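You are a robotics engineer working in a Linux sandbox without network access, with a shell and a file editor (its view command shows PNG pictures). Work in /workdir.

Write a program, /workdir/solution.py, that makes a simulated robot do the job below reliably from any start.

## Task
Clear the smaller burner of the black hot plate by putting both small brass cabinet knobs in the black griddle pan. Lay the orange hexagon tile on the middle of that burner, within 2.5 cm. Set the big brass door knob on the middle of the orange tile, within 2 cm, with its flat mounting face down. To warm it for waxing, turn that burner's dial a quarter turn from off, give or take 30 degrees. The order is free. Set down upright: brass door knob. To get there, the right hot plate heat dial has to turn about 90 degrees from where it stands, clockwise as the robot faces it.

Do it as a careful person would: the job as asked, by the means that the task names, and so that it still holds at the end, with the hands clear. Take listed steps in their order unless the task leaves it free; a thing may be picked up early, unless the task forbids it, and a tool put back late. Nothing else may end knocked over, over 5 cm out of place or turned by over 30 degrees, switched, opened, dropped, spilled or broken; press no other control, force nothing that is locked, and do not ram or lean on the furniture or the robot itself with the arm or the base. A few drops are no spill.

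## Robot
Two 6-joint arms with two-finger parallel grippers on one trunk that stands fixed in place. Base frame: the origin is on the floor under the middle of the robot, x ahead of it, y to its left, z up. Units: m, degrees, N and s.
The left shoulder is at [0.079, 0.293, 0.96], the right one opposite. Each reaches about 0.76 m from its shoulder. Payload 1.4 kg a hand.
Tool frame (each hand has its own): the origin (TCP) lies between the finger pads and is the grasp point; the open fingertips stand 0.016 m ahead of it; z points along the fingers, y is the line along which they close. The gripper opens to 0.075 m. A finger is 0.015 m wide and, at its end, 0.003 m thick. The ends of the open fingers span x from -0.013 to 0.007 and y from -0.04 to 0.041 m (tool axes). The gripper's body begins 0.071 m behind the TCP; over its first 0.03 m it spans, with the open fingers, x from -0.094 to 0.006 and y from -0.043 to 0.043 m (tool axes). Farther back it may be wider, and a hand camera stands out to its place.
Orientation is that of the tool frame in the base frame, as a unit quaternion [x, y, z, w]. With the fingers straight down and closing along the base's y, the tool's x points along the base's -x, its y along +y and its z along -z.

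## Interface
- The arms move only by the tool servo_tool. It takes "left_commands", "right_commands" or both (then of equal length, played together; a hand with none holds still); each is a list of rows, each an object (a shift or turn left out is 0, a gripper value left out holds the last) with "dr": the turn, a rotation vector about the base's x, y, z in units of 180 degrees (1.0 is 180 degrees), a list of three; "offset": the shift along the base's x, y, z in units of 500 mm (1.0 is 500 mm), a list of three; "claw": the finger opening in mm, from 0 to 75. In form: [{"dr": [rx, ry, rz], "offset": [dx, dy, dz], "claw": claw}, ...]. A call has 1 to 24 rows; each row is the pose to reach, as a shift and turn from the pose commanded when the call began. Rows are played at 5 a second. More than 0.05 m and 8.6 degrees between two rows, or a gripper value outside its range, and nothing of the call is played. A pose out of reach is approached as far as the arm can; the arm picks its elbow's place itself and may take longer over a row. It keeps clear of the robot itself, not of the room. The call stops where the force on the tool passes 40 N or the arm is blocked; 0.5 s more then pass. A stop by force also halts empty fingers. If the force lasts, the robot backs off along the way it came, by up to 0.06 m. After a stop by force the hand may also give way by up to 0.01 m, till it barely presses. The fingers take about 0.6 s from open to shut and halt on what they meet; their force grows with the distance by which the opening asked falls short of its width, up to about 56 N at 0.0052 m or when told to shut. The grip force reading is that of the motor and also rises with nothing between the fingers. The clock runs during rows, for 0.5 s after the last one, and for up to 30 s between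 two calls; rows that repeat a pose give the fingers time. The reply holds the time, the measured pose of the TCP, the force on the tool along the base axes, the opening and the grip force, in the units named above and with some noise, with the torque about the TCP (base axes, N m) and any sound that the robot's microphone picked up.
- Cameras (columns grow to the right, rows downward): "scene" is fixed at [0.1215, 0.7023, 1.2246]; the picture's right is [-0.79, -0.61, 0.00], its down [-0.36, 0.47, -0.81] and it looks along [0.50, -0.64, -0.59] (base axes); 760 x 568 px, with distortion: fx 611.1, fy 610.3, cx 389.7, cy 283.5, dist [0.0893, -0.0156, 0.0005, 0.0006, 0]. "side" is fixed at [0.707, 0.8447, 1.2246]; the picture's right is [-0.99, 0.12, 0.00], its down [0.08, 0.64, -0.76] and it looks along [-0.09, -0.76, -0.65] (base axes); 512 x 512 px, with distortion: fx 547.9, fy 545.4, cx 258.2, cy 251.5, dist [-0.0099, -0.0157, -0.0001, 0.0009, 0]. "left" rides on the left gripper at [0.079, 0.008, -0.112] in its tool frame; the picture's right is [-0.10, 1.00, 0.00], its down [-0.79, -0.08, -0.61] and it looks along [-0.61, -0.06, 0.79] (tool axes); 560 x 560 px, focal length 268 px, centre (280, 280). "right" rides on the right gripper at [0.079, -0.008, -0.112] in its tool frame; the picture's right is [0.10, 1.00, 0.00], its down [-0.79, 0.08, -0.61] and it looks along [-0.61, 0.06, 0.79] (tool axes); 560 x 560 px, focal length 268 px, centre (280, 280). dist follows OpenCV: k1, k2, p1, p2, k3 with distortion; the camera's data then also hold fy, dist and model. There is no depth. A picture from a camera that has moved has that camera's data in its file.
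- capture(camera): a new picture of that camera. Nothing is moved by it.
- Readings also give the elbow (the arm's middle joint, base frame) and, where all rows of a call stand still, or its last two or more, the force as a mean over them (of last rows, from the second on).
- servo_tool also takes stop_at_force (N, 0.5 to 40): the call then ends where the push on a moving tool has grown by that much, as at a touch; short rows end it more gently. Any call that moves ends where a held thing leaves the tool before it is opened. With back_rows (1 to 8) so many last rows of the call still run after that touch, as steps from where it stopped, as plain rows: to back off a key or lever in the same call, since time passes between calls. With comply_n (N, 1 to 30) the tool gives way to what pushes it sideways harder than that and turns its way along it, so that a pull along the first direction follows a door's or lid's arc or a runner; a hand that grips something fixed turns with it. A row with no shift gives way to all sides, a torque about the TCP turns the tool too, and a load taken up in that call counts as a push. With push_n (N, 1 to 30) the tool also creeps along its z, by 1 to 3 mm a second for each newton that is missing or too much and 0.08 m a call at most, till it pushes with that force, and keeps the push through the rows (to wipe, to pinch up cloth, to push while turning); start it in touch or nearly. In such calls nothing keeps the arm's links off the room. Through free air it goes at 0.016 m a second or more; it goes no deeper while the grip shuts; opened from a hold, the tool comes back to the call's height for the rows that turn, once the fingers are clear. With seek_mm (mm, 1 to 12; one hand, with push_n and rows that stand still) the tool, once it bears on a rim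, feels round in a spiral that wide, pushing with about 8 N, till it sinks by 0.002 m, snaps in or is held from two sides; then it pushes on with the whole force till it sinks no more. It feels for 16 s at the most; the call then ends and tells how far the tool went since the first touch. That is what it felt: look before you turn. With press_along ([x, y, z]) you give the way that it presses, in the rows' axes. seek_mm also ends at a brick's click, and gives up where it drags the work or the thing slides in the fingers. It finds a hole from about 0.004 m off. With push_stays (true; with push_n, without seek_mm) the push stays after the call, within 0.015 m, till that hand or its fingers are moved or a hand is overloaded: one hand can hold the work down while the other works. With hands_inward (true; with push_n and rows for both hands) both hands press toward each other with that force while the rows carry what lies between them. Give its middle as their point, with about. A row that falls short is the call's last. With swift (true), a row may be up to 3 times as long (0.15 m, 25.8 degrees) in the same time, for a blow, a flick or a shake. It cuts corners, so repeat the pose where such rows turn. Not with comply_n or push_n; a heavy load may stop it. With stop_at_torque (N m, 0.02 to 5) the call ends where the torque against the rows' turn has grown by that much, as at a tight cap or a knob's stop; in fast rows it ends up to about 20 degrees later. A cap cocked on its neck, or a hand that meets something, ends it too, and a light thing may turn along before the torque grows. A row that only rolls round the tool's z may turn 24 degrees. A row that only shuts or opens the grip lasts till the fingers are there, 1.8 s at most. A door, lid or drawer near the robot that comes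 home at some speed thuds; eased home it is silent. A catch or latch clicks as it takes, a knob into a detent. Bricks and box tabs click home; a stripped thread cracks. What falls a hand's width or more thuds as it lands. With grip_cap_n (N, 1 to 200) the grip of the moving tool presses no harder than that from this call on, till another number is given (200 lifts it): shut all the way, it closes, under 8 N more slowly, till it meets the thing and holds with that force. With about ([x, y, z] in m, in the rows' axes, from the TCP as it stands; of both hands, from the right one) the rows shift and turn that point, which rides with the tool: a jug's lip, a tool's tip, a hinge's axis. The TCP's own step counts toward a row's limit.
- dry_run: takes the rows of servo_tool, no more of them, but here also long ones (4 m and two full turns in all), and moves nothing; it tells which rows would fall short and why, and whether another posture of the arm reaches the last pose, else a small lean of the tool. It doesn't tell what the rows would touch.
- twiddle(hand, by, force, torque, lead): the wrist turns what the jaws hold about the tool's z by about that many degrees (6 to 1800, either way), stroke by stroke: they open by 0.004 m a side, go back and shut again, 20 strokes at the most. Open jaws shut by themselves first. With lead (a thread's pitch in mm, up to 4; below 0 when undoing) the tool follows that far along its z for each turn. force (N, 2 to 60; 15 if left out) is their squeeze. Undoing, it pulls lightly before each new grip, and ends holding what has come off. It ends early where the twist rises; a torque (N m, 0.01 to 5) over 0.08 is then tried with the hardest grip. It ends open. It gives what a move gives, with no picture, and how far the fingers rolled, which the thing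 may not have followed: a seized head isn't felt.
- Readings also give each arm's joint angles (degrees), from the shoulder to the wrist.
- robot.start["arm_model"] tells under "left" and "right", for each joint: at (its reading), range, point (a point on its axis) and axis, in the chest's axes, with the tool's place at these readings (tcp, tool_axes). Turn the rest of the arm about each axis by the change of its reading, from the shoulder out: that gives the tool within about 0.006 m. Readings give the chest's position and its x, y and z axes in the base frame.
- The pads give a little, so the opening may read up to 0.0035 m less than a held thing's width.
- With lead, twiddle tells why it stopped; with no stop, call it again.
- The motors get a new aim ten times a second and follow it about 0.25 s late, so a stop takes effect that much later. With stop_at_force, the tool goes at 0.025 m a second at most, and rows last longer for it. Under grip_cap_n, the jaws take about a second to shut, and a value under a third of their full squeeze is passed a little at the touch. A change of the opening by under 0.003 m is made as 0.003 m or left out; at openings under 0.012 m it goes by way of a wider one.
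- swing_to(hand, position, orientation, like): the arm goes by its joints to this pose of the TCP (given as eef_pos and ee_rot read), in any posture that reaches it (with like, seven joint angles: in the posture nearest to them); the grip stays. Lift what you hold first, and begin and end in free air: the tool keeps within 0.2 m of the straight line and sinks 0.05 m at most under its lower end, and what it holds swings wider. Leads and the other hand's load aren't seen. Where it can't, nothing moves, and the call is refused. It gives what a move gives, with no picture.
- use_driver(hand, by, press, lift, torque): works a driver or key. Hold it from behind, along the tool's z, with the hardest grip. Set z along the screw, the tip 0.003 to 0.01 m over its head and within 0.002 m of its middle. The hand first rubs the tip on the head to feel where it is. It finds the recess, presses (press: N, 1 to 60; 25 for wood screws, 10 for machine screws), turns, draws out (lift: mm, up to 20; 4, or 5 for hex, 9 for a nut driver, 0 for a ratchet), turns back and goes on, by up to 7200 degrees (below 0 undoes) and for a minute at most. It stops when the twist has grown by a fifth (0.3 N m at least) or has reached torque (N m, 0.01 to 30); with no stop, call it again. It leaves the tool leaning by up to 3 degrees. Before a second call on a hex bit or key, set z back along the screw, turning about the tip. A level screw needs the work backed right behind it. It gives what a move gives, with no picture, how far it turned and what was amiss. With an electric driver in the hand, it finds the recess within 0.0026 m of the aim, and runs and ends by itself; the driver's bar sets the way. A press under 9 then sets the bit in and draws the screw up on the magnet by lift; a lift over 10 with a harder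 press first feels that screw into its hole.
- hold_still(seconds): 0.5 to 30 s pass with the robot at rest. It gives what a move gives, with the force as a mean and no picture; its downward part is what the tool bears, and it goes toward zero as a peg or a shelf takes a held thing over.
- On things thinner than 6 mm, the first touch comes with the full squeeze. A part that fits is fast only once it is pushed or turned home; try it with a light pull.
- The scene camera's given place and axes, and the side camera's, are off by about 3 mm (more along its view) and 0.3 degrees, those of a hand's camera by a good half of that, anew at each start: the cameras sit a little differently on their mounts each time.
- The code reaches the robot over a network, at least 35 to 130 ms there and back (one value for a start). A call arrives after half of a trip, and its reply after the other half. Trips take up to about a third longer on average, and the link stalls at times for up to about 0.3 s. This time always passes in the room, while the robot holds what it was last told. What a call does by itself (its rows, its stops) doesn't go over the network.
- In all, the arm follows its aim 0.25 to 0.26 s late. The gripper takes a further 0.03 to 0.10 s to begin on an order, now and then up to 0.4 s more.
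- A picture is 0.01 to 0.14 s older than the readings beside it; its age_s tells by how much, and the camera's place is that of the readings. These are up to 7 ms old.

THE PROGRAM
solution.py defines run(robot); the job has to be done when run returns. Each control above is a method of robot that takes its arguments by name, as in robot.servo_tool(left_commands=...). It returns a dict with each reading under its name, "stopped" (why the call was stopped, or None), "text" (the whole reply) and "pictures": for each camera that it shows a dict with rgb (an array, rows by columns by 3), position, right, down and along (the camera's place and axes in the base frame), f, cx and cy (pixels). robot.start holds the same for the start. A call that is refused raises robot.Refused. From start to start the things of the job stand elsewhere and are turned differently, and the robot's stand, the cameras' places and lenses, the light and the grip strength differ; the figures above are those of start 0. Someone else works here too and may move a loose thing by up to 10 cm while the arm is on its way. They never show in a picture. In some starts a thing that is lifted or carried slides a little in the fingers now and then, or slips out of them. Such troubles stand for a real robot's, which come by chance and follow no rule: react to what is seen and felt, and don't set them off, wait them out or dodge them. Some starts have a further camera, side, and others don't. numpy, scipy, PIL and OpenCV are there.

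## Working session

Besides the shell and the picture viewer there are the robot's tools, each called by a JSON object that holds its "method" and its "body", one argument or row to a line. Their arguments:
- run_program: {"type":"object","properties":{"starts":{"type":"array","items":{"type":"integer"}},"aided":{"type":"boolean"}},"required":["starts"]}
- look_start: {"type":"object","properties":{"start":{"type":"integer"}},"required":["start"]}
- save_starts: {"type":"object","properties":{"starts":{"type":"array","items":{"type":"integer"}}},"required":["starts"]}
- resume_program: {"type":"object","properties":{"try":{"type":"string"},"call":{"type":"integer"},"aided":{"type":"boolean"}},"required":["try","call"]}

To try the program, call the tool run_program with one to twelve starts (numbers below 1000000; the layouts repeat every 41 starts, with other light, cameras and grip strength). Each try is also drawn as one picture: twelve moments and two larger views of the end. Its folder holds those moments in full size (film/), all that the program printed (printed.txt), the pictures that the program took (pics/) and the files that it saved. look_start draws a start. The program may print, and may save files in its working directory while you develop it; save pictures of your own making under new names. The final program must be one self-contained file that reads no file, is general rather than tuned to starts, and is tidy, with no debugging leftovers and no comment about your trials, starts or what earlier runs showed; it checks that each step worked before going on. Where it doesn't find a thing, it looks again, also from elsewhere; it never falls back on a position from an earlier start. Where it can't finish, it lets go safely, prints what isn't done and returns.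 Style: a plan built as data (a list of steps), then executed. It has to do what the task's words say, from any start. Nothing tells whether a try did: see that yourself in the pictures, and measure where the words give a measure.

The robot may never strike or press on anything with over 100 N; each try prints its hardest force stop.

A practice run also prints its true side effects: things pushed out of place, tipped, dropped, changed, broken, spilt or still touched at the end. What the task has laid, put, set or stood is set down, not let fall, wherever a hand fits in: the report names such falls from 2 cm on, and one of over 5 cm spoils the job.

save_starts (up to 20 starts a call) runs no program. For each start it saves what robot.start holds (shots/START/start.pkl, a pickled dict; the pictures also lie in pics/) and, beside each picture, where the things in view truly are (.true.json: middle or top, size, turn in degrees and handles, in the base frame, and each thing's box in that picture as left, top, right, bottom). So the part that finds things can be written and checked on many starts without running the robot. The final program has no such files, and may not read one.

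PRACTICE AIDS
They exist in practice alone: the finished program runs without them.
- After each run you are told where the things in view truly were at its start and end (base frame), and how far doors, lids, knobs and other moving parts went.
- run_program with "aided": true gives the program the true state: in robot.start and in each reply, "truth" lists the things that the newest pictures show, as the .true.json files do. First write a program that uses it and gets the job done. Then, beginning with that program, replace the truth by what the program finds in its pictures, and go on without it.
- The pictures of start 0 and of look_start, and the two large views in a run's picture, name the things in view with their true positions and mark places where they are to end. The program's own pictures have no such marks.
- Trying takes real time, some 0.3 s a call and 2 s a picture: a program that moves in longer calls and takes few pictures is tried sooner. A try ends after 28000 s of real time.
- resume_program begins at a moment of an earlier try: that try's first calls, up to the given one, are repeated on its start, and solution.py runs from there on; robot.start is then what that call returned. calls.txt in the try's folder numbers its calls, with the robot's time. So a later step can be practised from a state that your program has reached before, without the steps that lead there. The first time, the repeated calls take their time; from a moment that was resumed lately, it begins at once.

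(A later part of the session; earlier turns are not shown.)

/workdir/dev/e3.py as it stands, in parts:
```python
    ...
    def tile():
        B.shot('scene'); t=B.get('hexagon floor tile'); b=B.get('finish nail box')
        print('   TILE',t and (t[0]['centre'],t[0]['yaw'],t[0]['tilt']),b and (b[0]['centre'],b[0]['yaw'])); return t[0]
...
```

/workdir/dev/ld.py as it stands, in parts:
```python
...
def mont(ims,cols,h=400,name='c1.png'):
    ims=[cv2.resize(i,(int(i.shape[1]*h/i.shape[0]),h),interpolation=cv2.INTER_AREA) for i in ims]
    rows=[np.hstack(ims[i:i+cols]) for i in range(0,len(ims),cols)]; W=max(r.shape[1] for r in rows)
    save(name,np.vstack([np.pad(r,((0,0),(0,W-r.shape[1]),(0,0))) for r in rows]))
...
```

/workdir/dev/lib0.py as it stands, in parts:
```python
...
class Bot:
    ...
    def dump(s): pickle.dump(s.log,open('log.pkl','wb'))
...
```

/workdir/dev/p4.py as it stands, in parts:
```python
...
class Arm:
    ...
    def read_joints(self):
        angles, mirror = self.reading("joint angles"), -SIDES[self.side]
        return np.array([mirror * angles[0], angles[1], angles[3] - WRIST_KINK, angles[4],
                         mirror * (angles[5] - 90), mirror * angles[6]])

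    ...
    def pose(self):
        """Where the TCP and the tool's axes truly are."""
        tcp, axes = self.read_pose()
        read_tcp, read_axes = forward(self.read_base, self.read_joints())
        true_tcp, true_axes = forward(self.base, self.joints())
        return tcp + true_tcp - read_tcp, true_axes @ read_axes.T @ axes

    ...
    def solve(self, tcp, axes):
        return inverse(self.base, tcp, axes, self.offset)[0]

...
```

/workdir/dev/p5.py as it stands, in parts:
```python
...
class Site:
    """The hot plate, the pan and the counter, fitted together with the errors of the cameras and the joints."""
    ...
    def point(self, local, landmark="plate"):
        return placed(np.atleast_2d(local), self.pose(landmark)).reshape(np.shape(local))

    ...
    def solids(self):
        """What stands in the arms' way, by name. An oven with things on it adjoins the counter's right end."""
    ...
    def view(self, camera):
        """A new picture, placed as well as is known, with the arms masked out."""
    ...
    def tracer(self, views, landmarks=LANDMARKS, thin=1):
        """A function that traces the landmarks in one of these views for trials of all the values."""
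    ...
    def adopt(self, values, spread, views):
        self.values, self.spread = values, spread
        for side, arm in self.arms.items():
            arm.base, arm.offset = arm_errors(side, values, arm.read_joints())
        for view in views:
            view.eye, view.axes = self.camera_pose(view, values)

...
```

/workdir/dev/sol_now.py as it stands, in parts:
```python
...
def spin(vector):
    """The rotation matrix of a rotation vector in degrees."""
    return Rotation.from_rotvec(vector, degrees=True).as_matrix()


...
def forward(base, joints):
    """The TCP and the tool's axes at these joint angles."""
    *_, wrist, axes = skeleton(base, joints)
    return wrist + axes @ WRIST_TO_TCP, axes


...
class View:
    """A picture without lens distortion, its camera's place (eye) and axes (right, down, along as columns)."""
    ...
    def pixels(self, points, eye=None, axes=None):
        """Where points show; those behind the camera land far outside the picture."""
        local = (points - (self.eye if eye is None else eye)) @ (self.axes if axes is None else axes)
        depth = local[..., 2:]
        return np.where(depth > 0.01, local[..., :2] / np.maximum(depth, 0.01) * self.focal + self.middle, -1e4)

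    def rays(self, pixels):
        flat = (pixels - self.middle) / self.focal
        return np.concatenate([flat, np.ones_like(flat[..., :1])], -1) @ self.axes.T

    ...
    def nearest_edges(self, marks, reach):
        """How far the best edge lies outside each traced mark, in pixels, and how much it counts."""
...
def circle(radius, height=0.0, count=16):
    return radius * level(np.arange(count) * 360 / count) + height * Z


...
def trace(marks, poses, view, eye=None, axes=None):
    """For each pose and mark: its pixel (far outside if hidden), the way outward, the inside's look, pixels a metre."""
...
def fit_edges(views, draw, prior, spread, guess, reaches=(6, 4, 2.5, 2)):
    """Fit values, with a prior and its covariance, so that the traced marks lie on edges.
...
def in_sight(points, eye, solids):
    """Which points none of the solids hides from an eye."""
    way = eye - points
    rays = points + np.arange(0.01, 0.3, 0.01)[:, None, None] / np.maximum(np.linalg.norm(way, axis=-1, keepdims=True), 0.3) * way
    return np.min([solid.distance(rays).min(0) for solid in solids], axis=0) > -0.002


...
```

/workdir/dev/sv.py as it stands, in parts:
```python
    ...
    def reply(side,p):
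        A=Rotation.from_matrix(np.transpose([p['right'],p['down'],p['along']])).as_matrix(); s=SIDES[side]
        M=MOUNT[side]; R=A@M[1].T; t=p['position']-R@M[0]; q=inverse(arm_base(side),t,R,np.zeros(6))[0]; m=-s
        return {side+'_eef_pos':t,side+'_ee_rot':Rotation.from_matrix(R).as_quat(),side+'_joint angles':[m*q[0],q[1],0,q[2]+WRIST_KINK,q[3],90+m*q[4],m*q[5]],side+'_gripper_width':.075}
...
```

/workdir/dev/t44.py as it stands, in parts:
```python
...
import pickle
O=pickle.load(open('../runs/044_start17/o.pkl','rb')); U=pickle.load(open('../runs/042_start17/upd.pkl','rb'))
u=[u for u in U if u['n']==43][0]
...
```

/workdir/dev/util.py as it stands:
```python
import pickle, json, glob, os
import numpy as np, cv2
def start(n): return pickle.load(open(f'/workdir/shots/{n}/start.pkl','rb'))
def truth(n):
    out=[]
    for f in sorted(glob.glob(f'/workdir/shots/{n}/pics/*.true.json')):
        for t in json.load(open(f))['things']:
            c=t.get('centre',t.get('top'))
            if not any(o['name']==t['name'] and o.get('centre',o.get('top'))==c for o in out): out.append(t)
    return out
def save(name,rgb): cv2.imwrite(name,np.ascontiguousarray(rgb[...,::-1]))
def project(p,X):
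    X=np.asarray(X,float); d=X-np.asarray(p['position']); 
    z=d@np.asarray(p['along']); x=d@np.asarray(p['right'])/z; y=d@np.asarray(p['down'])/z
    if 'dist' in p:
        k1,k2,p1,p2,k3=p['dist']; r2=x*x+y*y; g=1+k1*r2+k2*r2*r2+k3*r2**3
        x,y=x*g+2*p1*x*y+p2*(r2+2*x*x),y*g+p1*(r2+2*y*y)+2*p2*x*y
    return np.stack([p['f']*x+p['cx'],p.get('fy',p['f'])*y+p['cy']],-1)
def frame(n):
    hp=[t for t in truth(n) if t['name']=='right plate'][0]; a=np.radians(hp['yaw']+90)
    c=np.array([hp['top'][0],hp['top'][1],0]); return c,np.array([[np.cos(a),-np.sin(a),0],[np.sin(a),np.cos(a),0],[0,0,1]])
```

View /workdir/dev/c1.png

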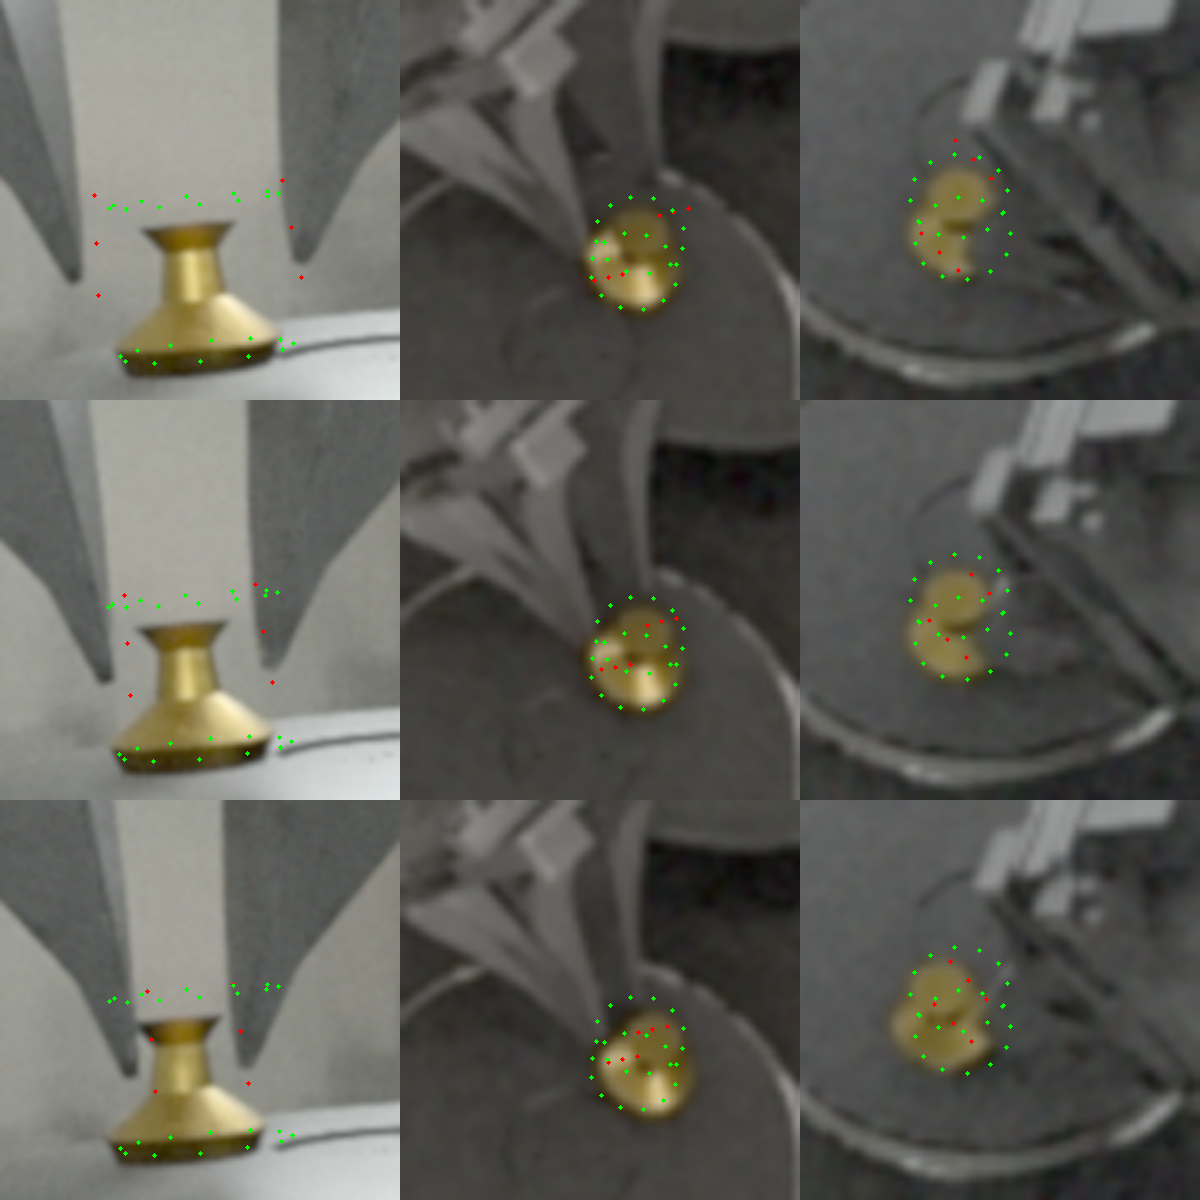

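```bash
cd /workdir/dev; ls ../shots | wc -l; cat > t45.py <<'E'
exec(open('ld.py').read())
ims=[]
for n in (0,1,2,3,4,5,6,7,17,20,24,28):
  for c in ('left','right'):
    s=start(n); v=View(s['pictures'][c]); tcp=np.array(s[c+'_eef_pos']); ax=Rotation.from_quat(s[c+'_ee_rot']).as_matrix()
    print(n,c,((v.eye-tcp)@ax*1e3),v.focal,s[c+'_gripper_width'])
    w=s[c+'_gripper_width']
    tips=np.array([(x,sg*w/2,.016) for x in (-.013,-.003,.007) for sg in (1,-1)])
    P=v.pixels(tcp+tips@ax.T)
    row=[]
    for m in (P[2],P[3]):
        h=20;K=5; x0,y0=(m-h).astype(int)
        im=cv2.resize((255*(v.rgb[y0:y0+2*h,x0:x0+2*h]/255.)**.5).astype(np.uint8),(200,200),interpolation=cv2.INTER_CUBIC)
        for p in P: cv2.circle(im,tuple(((p-[x0,y0]+.5)*K).astype(int)),2,(255,0,0),-1)
        ims.append(im[::-1,::-1])
mont(ims,8,160)
E
python t45.py
```

```text
60
0 left [  79.     7.5 -113.1] [267.8 267.8] 0.075
0 right [  79.5   -7.8 -113. ] [267.8 267.8] 0.075
1 left [  79.3    7.1 -113.1] [267.8 267.8] 0.0749
1 right [  79.4   -7.9 -112.8] [267.8 267.8] 0.0749
2 left [  78.8    7.4 -112.7] [267.8 267.8] 0.0749
2 right [  78.8   -8.1 -113.1] [267.8 267.8] 0.0749
3 left [  78.5    7.8 -112.8] [267.8 267.8] 0.075
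3 right [  78.4   -7.9 -112.7] [267.8 267.8] 0.075
4 left [  78.8    7.8 -113.1] [267.8 267.8] 0.0749
4 right [  78.5   -7.7 -113.4] [267.8 267.8] 0.0749
5 left [  78.7    7.6 -112.8] [267.8 267.8] 0.0751
5 right [  79.2   -8.1 -113.1] [267.8 267.8] 0.0751
6 left [  78.8    7.5 -113.1] [267.8 267.8] 0.075
6 right [  78.7   -8.3 -113.1] [267.8 267.8] 0.075
7 left [  78.7    7.9 -113. ] [267.8 267.8] 0.075
7 right [  78.7   -8.5 -113. ] [267.8 267.8] 0.075
17 left [  78.6    7.9 -113. ] [267.8 267.8] 0.075
17 right [  78.9   -8.5 -112.9] [267.8 267.8] 0.075
20 left [  78.7    8.1 -113.1] [267.8 267.8] 0.075
20 right [  78.4   -8.5 -113.5] [267.8 267.8] 0.075
24 left [  79.2    7.8 -113. ] [267.8 267.8] 0.0751
24 right [  78.5   -7.4 -113.2] [267.8 267.8] 0.0751
28 left [  78.7    7.7 -112.7] [267.8 267.8] 0.0751
28 right [  78.6   -8.1 -112.7] [267.8 267.8] 0.0751
```

View /workdir/dev/c1.png

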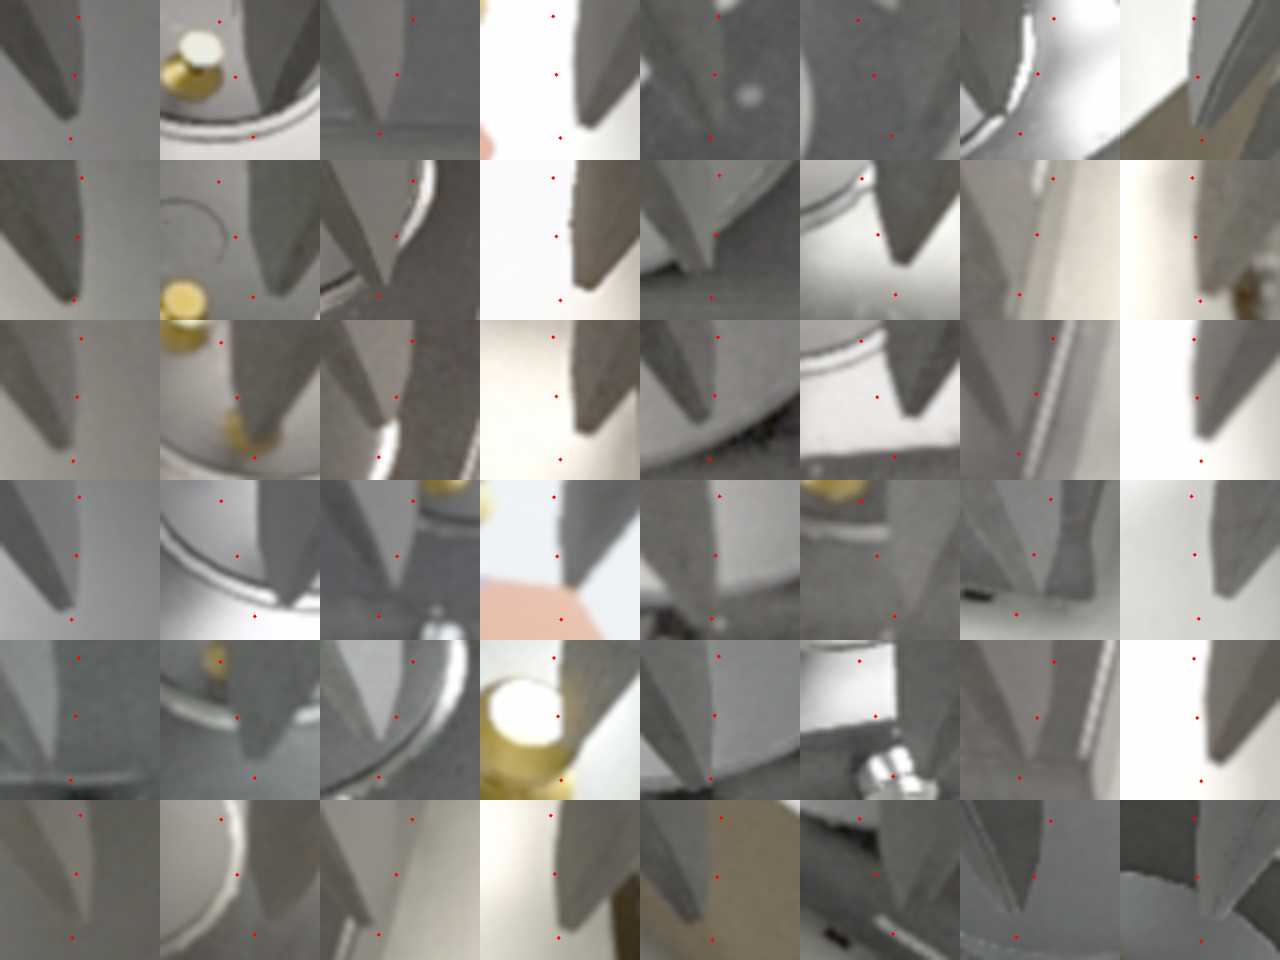

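```bash
cd /workdir/dev; ls ../runs/042_start17/pics | grep left.png | tr '\n' ' '; cat ../runs/042_start17/pics/000_left.json; cat > t46.py <<'E'
exec(open('ld.py').read())
import pickle
O=pickle.load(open('../runs/044_start17/o.pkl','rb'))
def big(rgb,x0=130,y0=225,W=300,H=190,K=4):
    im=cv2.resize((255*(rgb[y0:y0+H,x0:x0+W]/255.)**.5).astype(np.uint8),None,fx=K,fy=K,interpolation=cv2.INTER_CUBIC)
    for x in range((x0//20+1)*20,x0+W,20):
        for y in range((y0//20+1)*20,y0+H,20): cv2.circle(im,(int((x-x0+.5)*K),int((y-y0+.5)*K)),1,(255,0,0),-1)
        cv2.putText(im,str(x),(int((x-x0)*K)-14,12),0,.4,(255,255,0))
    for y in range((y0//20+1)*20,y0+H,20): cv2.putText(im,str(y),(0,int((y-y0)*K)+6),0,.4,(255,255,0))
    return im
a=big(O[0][1]['left']['rgb'][...,:3])
b=big(start(0)['pictures']['left']['rgb'][...,:3])
save('c1.png',np.vstack([a,b]))
E
python t46.py
```

```text
000_left.png 003_left.png 012_left.png 013_left.png 019_left.png 021_left.png 036_left.png 046_left.png 051_left.png 053_left.png 077_left.png 082_left.png 084_left.png 106_left.png 111_left.png 113_left.png 120_left.png 124_left.png 127_left.png 134_left.png 136_left.png 154_left.png 158_left.png 160_left.png {"position": [0.2778, 0.1748, 0.91], "right": [0.1008, 0.9949, 0.0103], "down": [0.792, -0.0865, 0.6044], "along": [0.6022, -0.0527, -0.7966], "f": 267.8, "cx": 280.0, "cy": 280.0, "age_s": 0.038}
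```

View /workdir/dev/c1.png

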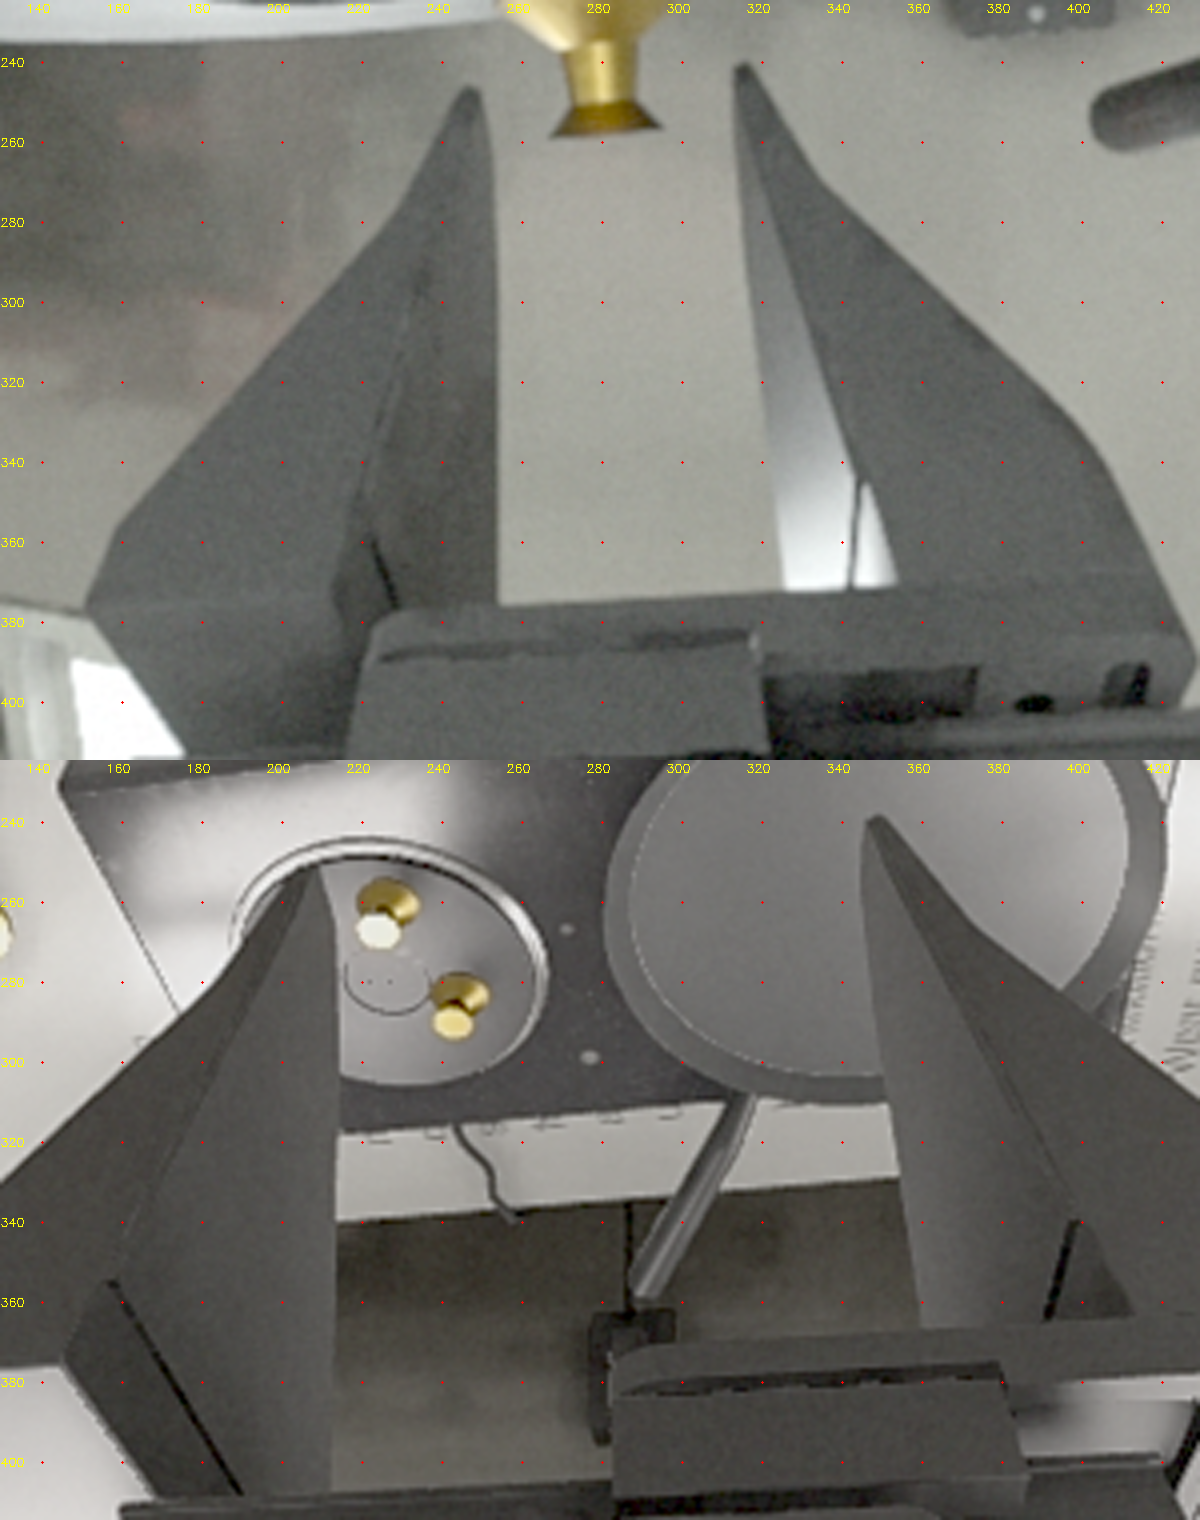

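```bash
cd /workdir/dev; cat > t47.py <<'E'
exec(open('ld.py').read())
import pickle, json
from PIL import Image
groups=[]
def mk(pic,reply,c):
    v=View(pic); tcp=np.array(reply[c+'_eef_pos']); ax=Rotation.from_quat(reply[c+'_ee_rot']).as_matrix()
    v.eye,v.axes=(v.eye-tcp)@ax,ax.T@v.axes; v.w=reply[c+'_gripper_width']
    for k in ('colours','blue','plain','rgb','free'): delattr(v,k)
    v.tone=v.tone.astype(np.float16)
    return v
for d in sorted(glob.glob('../runs/036_*')+glob.glob('../runs/042_*')):
    U=pickle.load(open(d+'/upd.pkl','rb'))
    for c in SIDES:
        J=[(f,json.load(open(f))) for f in sorted(glob.glob(d+f'/pics/*_{c}.json'))]; vs=[]
        for u in U:
            if u['side']!=c: continue
            r=u['replies'][c]
            if r[c+'_gripper_width']<.034: continue
            ax=Rotation.from_quat(r[c+'_ee_rot']).as_matrix(); e=r[c+'_eef_pos']+ax@[.079,.008*SIDES[c],-.113]
            f,j=min(J,key=lambda x:np.linalg.norm(x[1]['position']-e))
            if np.linalg.norm(j['position']-e)>.002: continue
            vs.append(mk(dict(j,rgb=np.array(Image.open(f[:-4]+'png').convert('RGB'))),r,c))
        if len(vs)>2: groups.append((os.path.basename(d),c,vs[::len(vs)//8+1]))
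for n in range(60):
    s=start(n)
    for c in SIDES: groups.append((f's{n}',c,[mk(s['pictures'][c],s,c)]))
pickle.dump([(a,b,[v.__dict__ for v in vs]) for a,b,vs in groups],open('fing.pkl','wb'))
print(len(groups),sum(len(g[2]) for g in groups))
v=groups[-120][2][0]
def onplane(p,ax,val): r=v.rays(np.array(p,float)); return (v.eye+r*(val-v.eye[ax])/r[ax])*1e3
print(onplane([345.5,254],1,.0375),onplane([359,362],1,.0375),onplane([351,239],0,.005),onplane([375,268],0,.005),onplane([420,305],0,.005))
A=np.array([v.eye*[1,SIDES[g[1]],1] for g in groups for v in g[2]]); print(A.mean(0)*1e3,A.std(0)*1e3)
E
OMP_NUM_THREADS=1 python t47.py
```

```text
162 382
[-7.4 37.5 18.4] [-44.6  37.5 -28.5] [ 5.  38.8 13.6] [  5.   43.8 -13.9] [  5.   53.5 -39.3]
[  78.7    7.7 -112.9] [0.4 0.4 0.3]
```

```bash
cd /workdir/dev; cat > t48.py <<'E'
exec(open('ld.py').read())
import pickle
G=[]
for a,b,ds in pickle.load(open('fing.pkl','rb')):
    vs=[]
    for d in ds:
        v=View.__new__(View); v.__dict__=d; v.tone=v.tone.astype(np.float32); vs.append(v)
    G.append((a,b,vs))
# vertices mm: inner root, inner tip | outer tip, kink, root
M=np.array([[-44.6,0,-28.5],[-9.,0,16.],[5,1.6,12.],[5,6.3,-13.9],[5,16,-39.3]])
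SEG=[(0,1,12),(2,3,6),(3,4,6)]
def marks(v,M,e):
    P=np.concatenate([np.linspace(M[i],M[j],2*n+1)[1::2] for i,j,n in SEG])/1e3; D=np.concatenate([[(M[j]-M[i])/np.linalg.norm(M[j]-M[i])]*n for i,j,n in SEG])*5e-4
    P=P+v.w/2*Y; P=np.r_[P,P*[1,-1,1]]; D=np.r_[D,D*[1,-1,1]]
    eye=v.eye+v.axes@e[:3]/1e3; ax=v.axes@spin(e[3:])
    p=v.pixels(P,eye,ax); o=(v.pixels(P+D,eye,ax)-p)[:,::-1]*[-1,1]; o/=np.linalg.norm(o,axis=1,keepdims=True)
    return np.c_[p,o,np.zeros(len(p))]
S=np.array([2,2,3.5,.2,.2,.2]); E=np.zeros((len(G),6)); M0=M.copy()
for it,reach in enumerate((9,8,6,5,4,3,3,2,2,2)):
    H=np.eye(15)/3**2; g=H@(M0-M).ravel(); keep=[]; res=[]
    for k,(a,b,vs) in enumerate(G):
        Js=[];R=[];W=[]
        for v in vs:
            m=marks(v,M,E[k]); r,w=v.nearest_edges(m,reach)
            J=[((marks(v,M+.05*d.reshape(5,3),E[k])-m)[:,:2]*m[:,2:4]).sum(1)/.05 for d in np.eye(15)]+[((marks(v,M,E[k]+.02*d)-m)[:,:2]*m[:,2:4]).sum(1)/.02 for d in np.eye(6)]
            Js.append(np.array(J).T);R.append(r);W.append(w)
        J,r,w=np.concatenate(Js),np.concatenate(R),np.concatenate(W)/len(vs)**.5
        de=np.zeros(6)
        for width in np.maximum(reach/np.array([1,2,3,4]),.7):
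            t=w/(1+((r-J[:,15:]@de)/width)**2)**2
            C=np.linalg.inv(J[:,15:].T*t@J[:,15:]+np.diag(S**-2)); be=J[:,15:].T@(t*r)-E[k]/S**2; de=C@be
        B=J[:,:15].T*t@J[:,15:]
        H+=J[:,:15].T*t@J[:,:15]-B@C@B.T; g+=J[:,:15].T@(t*r)-B@C@be; keep.append((C,B,be)); res.append((np.sqrt((t*(r-J[:,15:]@de)**2).sum()/t.sum()),t.sum()/len(t)*len(vs)**.5))
    dM=np.linalg.solve(H,g) if it>0 else np.zeros(15); M=M+dM.reshape(5,3)
    for k,(C,B,be) in enumerate(keep): E[k]+=C@(be-B.T@dM)
    print(reach,np.mean(res,0).round(2).tolist(),M.ravel(),E.mean(0),E.std(0).round(2).tolist(),flush=True)
for k in range(42): print(G[k][0],G[k][1],len(G[k][2]),E[k],np.round(res[k],2).tolist(), [E[j][:3] for j in range(42,len(G)) if G[j][0]=='s'+G[k][0].split('start')[-1] and G[j][1]==G[k][1]])
pickle.dump((M,E),open('fingM.pkl','wb'))
ims=[]
for k in (3,10,25,30,50,61):
    v=G[k][2][-1]; im=cv2.resize(np.uint8(np.clip(v.tone[220:400,110:450]*16,0,255)),None,fx=2,fy=2,interpolation=cv2.INTER_CUBIC); im=np.dstack([im]*3)
    for p in marks(v,M,E[k]): cv2.circle(im,tuple(((p[:2]-[110,220]+.5)*2).astype(int)),1,(255,0,0),-1)
    ims.append(im)
mont(ims,2,360)
E
OMP_NUM_THREADS=1 python t48.py
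```

```text
9 [0.69, 0.67] [-44.6   0.  -28.5  -9.    0.   16.    5.    1.6  12.    5.    6.3 -13.9   5.   16.  -39.3] [0.1 1.4 4.  0.1 0.  0. ] [1.0, 1.22, 2.39, 0.07, 0.08, 0.09]
8 [0.66, 0.69] [-42.9   1.  -29.8  -5.5  -0.4  13.2   6.4   2.5  12.2   6.5   7.1 -13.5   6.8  17.2 -38.8] [0.1 0.  0.  0.  0.  0. ] [1.11, 1.33, 2.31, 0.05, 0.05, 0.06]
6 [0.42, 0.73] [-43.5   1.3 -29.4  -5.6  -0.4  13.1   6.1   2.7  12.2   6.1   7.2 -13.    6.3  17.8 -38.6] [ 0.1  0.   0.  -0.   0.   0. ] [1.11, 1.34, 2.28, 0.04, 0.04, 0.06]
5 [0.38, 0.71] [-43.8   1.4 -29.1  -5.7  -0.4  13.1   6.    2.8  12.2   6.    7.2 -12.8   6.1  18.  -38.5] [ 0.1  0.   0.  -0.   0.   0. ] [1.11, 1.33, 2.25, 0.04, 0.04, 0.06]
4 [0.34, 0.68] [-43.9   1.4 -29.   -5.8  -0.4  13.1   6.    2.7  12.2   6.    7.3 -12.8   6.   18.1 -38.4] [ 0.1  0.   0.  -0.   0.   0. ] [1.11, 1.3, 2.24, 0.04, 0.04, 0.05]
3 [0.3, 0.62] [-43.9   1.4 -29.   -5.8  -0.4  13.2   6.    2.7  12.2   6.    7.3 -12.8   6.   18.1 -38.4] [ 0.1  0.   0.1 -0.   0.   0. ] [1.11, 1.24, 2.2, 0.03, 0.03, 0.04]
3 [0.3, 0.62] [-43.9   1.4 -29.   -5.9  -0.4  13.2   6.    2.7  12.2   6.    7.3 -12.7   6.   18.1 -38.4] [ 0.1  0.   0.1 -0.   0.   0. ] [1.11, 1.22, 2.2, 0.03, 0.03, 0.04]
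2 [0.28, 0.61] [-43.9   1.4 -29.   -5.8  -0.4  13.2   6.    2.7  12.2   6.    7.3 -12.7   6.   18.1 -38.4] [ 0.1  0.   0.1 -0.   0.   0. ] [1.1, 1.17, 2.16, 0.03, 0.03, 0.04]
2 [0.28, 0.61] [-43.9   1.4 -29.   -5.8  -0.4  13.2   6.1   2.7  12.2   6.    7.3 -12.7   6.   18.1 -38.4] [ 0.1  0.   0.1 -0.   0.   0. ] [1.1, 1.14, 2.13, 0.03, 0.03, 0.04]
2 [0.28, 0.61] [-43.9   1.4 -29.   -5.8  -0.4  13.2   6.1   2.7  12.2   6.    7.3 -12.7   6.   18.1 -38.4] [ 0.2  0.   0.1 -0.   0.   0. ] [1.1, 1.14, 2.12, 0.03, 0.03, 0.04]
036_start101 left 6 [ 0.1  0.3 -1.3  0.   0.   0. ] [0.35, 0.45] []
036_start101 right 5 [ 0.1 -0.  -5.4  0.  -0.  -0. ] [0.41, 0.4] []
036_start103 left 6 [ 0.  -0.4  0.7  0.   0.   0. ] [0.34, 0.53] []
036_start105 left 4 [ 1.7  2.   0.3 -0.   0.1  0. ] [0.32, 0.46] []
036_start105 right 6 [-0.5 -0.5 -0.8 -0.   0.  -0. ] [0.44, 0.39] []
036_start106 left 7 [ 0.1  0.6 -1.3 -0.   0.  -0. ] [0.34, 0.45] []
036_start106 right 6 [ 0.2 -0.1  2.2 -0.  -0.  -0. ] [0.35, 0.46] []
036_start107 left 6 [-0.1 -0.2  1.3  0.   0.   0. ] [0.44, 0.24] []
036_start107 right 6 [-0.9  1.1  1.7 -0.  -0.   0.1] [0.45, 0.35] []
036_start116 left 5 [-0.5  0.9  0.5  0.   0.   0. ] [0.39, 0.41] []
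036_start116 right 6 [-0.6  1.  -1.  -0.  -0.   0. ] [0.46, 0.35] []
036_start117 left 6 [-1.9 -0.5  0.5 -0.  -0.   0.1] [0.35, 0.48] []
036_start117 right 7 [-0.2 -1.5 -2.4  0.   0.  -0. ] [0.34, 0.48] []
036_start120 left 7 [ 1.1 -0.4  3.4 -0.   0.1  0. ] [0.38, 0.41] []
036_start120 right 6 [ 0.1 -1.3 -0.6  0.   0.   0. ] [0.37, 0.44] []
036_start20 left 7 [ 1.  -6.5  7.4  0.2  0.  -0. ] [0.41, 0.25] [array([1.2, 1.9, 5.5])]
036_start83 left 7 [-0.3  0.8  5.1  0.   0.  -0. ] [0.33, 0.45] []
036_start9 left 7 [-1.8 -0.2 -0.9 -0.  -0.1  0. ] [0.34, 0.37] [array([-1.7,  0.1, -1. ])]
036_start9 right 6 [ 0.5  0.8 -0.5 -0.   0.   0.1] [0.33, 0.38] [array([0.6, 1.3, 0.6])]
036_start97 left 8 [ 0.9 -0.1  0.4  0.   0.   0. ] [0.38, 0.39] []
036_start97 right 4 [ 1.8 -0.7 -1.7  0.   0.1  0. ] [0.45, 0.3] []
042_start0 left 6 [ 1.1 -0.7 -1.4  0.   0.1  0. ] [0.34, 0.46] [array([ 1.1, -0.9, -0.3])]
042_start0 right 6 [ 0.8 -0.1  1.2 -0.   0.   0. ] [0.31, 0.44] [array([1.1, 0. , 2.6])]
042_start103 left 7 [ 0.1 -0.3  0.6  0.   0.   0. ] [0.31, 0.56] []
042_start103 right 6 [ 1.3  0.   1.5  0.   0.  -0.1] [0.32, 0.5] []
042_start11 left 7 [ 0.8  0.1  0.1  0.   0.  -0. ] [0.34, 0.38] [array([1. , 0.2, 0.8])]
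042_start11 right 7 [ 1.  -0.1 -2.   0.   0.   0. ] [0.35, 0.4] [array([ 0.9,  0.1, -1.7])]
042_start17 left 7 [-1.4 -0.3  1.9  0.  -0.  -0. ] [0.39, 0.37] [array([-1.6, -0.3,  1.5])]
042_start18 left 5 [ 2.7  0.1  0.3  0.   0.1 -0. ] [0.31, 0.45] [array([ 2.8, -0. ,  0.7])]
042_start18 right 8 [ 0.4  1.7 -0.4 -0.   0.   0. ] [0.37, 0.46] [array([0.7, 1.5, 0.1])]
042_start27 left 8 [ 1.4 -0.2 -2.   0.   0.1 -0. ] [0.39, 0.37] [array([ 1.2, -0.6, -0.8])]
042_start27 right 7 [ 1.7  2.  -0.4 -0.1  0.1 -0. ] [0.35, 0.44] [array([1.8, 2.6, 0.5])]
042_start28 right 8 [-0.  -1.2 -1.8  0.  -0.  -0.1] [0.35, 0.49] [array([ 0.2, -0.7, -2.5])]
042_start32 left 6 [-2.1 -1.   0.4  0.  -0.   0.1] [0.31, 0.51] [array([-2. , -0.7,  0.7])]
042_start32 right 7 [-0.3 -0.5 -0.2  0.   0.   0.1] [0.35, 0.52] [array([-0.6, -0.7,  0.8])]
042_start36 right 8 [ 2.   1.7  0.9 -0.   0.  -0. ] [0.4, 0.39] [array([2.3, 1.6, 1.1])]
042_start5 left 6 [ 0.9 -3.   0.5  0.1 -0.  -0. ] [0.35, 0.45] [array([ 0.7, -3.2,  0.8])]
042_start5 right 4 [-0.5 -1.3 -2.   0.  -0.  -0.1] [0.39, 0.37] [array([-0.7, -1.1, -1. ])]
042_start6 left 4 [ 1.6 -0.1  3.3 -0.   0.  -0. ] [0.32, 0.51] [array([ 1.7, -0.2,  4.2])]
042_start6 right 7 [ 1.1 -1.4 -5.6  0.   0.  -0. ] [0.33, 0.49] [array([ 1. , -1.6, -5.4])]
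042_start7 left 6 [ 1.4  1.2  2.8 -0.  -0.  -0.1] [0.45, 0.33] [array([1.1, 1.2, 3.2])]
042_start7 right 4 [ 2.3 -0.4 -3.6  0.   0.1 -0. ] [0.33, 0.56] [array([ 2.5, -0.4, -3.1])]
```

View /workdir/dev/c1.png

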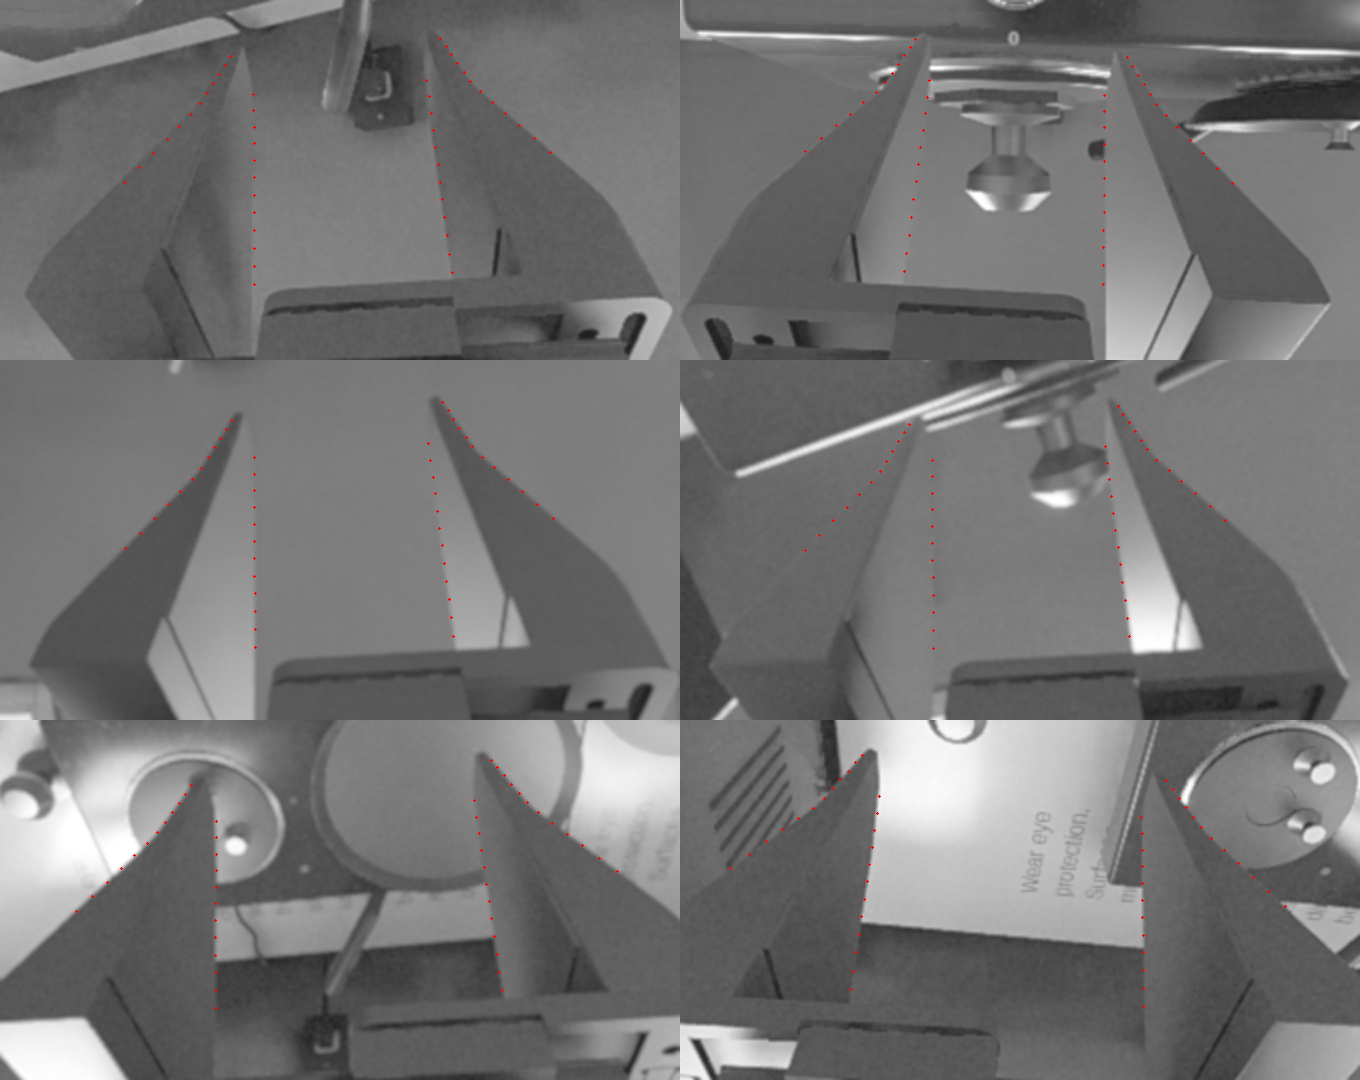

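```bash
cd /workdir/dev; cat > t49.py <<'E'
exec(open('ld.py').read())
import pickle,json
from PIL import Image
d='../runs/042_start17'
O=pickle.load(open('../runs/044_start17/o.pkl','rb')); U=pickle.load(open(d+'/upd.pkl','rb'))
J=[(f,json.load(open(f))) for f in sorted(glob.glob(d+f'/pics/*_left.json'))]
cases=[]
for u in U:
    r=u['replies']['left']; ax=Rotation.from_quat(r['left_ee_rot']).as_matrix(); e=r['left_eef_pos']+ax@[.079,.008,-.113]
    f,j=min(J,key=lambda x:np.linalg.norm(x[1]['position']-e))
    cases.append((u['n'],u['values'],r,dict(j,rgb=np.array(Image.open(f[:-4]+'png').convert('RGB')))))
u=[u for u in U if u['n']==43][0]
cases=cases[:9]+[(53,u['values'],O[k][0],O[k][1]['left']) for k in (0,4)]
class R: start=dict(O[0][0],pictures=O[0][1])
ims=[]
for n,vals,r,p in cases:
    arms={s:Arm(R,s) for s in SIDES}
    for a in arms.values(): a.reply=r
    site=Site(R,arms); site.adopt(vals.copy(),FIRST_SPREAD*0.05,[])
    v=site.view('left',dict(pictures={'left':p})); arm=arms['left']; tcp,ax=arm.pose()
    base=site.tracer([v])
    scr=[site.solids()[name] for name in ("plate","pan","pan rim")]
    L={k:m[in_sight(site.point(m[:,:3],k),v.eye,scr)] for k,m in LANDMARKS.items()}
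    def draw(view,T):
        rot=spin(T[:,3:]); eye=tcp+T[:,:3]+rot@(v.eye-tcp); axes=rot@v.axes
        return np.concatenate([trace(L[k],np.tile(site.pose(k),(len(T),1)),view,eye[:,None],axes) for k in L],1)
    S=np.diag([.01]*3+[2.]*3)**2
    best=max([fit_edges([v],draw,np.zeros(6),S,np.r_[dx,0,dz,0,0,0],(8,6,4,2.5,2,2)) for dx in(-.008,0) for dz in (-.004,0,.004)],key=lambda f:f[2])
    print(n,r['left_joint angles'],'fk',(forward(arm.read_base,arm.read_joints())[0]-r['left_eef_pos'])*1e3,'d',best[0][:3]*1e3,best[0][3:],'sd',np.sqrt(np.diag(best[1]))[:3]*1e3,round(best[2]),best[3], 'plate',site.pose('plate')[:3]*1e3)
    if n in(43,53):
        im=(255*(v.rgb/255.)**.5).astype(np.uint8); im=cv2.resize(im,None,fx=2,fy=2,interpolation=cv2.INTER_CUBIC)
        for T,c in ((np.zeros(6),(255,0,0)),(best[0],(0,255,0))):
            for q in draw(v,T[None])[0,:,:2]: 
                if q[0]>0: cv2.circle(im,tuple(((q+.5)*2).astype(int)),1,c,-1)
        ims.append(im[::-1,::-1][520:1000])
mont(ims[:2],1,480)
E
OMP_NUM_THREADS=1 python t49.py
```

```text
11 [21.6, 63.3, 0.0, 83.9, 17.0, 90.0, -4.5] fk [ 0.1 -0.2  0.1] d [-0.1 -0.1 -0.2] [ 0. -0.  0.] sd [0.9 0.9 1.1] 134 215 plate [641.   15.8 441.3]
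15 [26.8, 78.4, 0.0, 71.5, -7.8, 90.2, -4.3] fk [0.2 0.1 0.3] d [-2.6  0.4  0. ] [ 0.  -0.2 -0.1] sd [1.3 1.  1.1] 95 135 plate [641.   15.8 441.4]
17 [26.7, 90.4, 0.0, 61.4, -10.1, 90.3, -4.4] fk [ 0.1 -0.  -0.1] d [-3.2 -1.2 -0.9] [ 0.  -0.7  1. ] sd [1.3 1.1 1. ] 58 151 plate [640.9  15.8 441.4]
29 [8.3, 89.8, 0.0, 63.0, -11.2, 90.8, -4.3] fk [-0.4  0.1 -0.5] d [ 1.1 -0.6  0.2] [-0.  -0.   1.1] sd [2.5 3.2 1.4] 34 80 plate [640.9  15.9 441.3]
37 [8.2, 73.2, 0.0, 83.8, -15.8, 90.2, -4.4] fk [-0.2  0.4 -0.4] d [ 1.  -0.5  0.3] [0.  0.2 0.1] sd [1.7 1.3 0.9] 69 107 plate [640.8  16.  441.4]
41 [22.6, 83.6, 0.0, 72.8, -30.4, 90.1, -4.7] fk [-0.1  0.2 -0.1] d [ 0.3  0.3 -0.7] [-0.  -0.2 -0.2] sd [1.6 0.9 1. ] 71 88 plate [640.8  15.9 441.4]
43 [22.8, 96.1, 0.0, 60.7, -31.4, 90.1, -4.7] fk [ 0.3  0.1 -0. ] d [ 5.1  0.9 -1.6] [-0.1 -0.2 -0.3] sd [3.4 1.2 1. ] 42 102 plate [640.7  15.9 441.3]
62 [21.2, 63.5, 0.0, 83.6, 16.8, 90.2, -5.0] fk [0.3 0.2 0.1] d [-0.  -0.5  0.1] [0. 0. 0.] sd [0.9 0.9 1.1] 131 211 plate [640.8  16.  441.3]
66 [22.6, 85.1, 0.0, 74.0, -36.8, 90.4, -4.3] fk [-0.1 -0.3 -0.3] d [ 1.3  0.2 -0.8] [-0.1 -0.2 -0. ] sd [4.  1.1 1.1] 46 79 plate [640.8  15.9 441.4]
53 [22.8, 112.2, 0.0, 30.6, -17.8, 90.3, -4.6] fk [-0.2  0.4 -0.2] d [-6.   0.9  3.8] [-0.5  0.1 -0.1] sd [3.5 2.6 1.1] 26 99 plate [640.7  15.9 441.3]
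53 [22.8, 112.2, 0.0, 30.6, -17.4, 90.3, -4.6] fk [-0.2  0.4 -0.2] d [1.9 1.1 1.9] [-0.  -0.4  0.2] sd [6.1 2.5 1.3] 23 95 plate [640.7  15.9 441.3]
```

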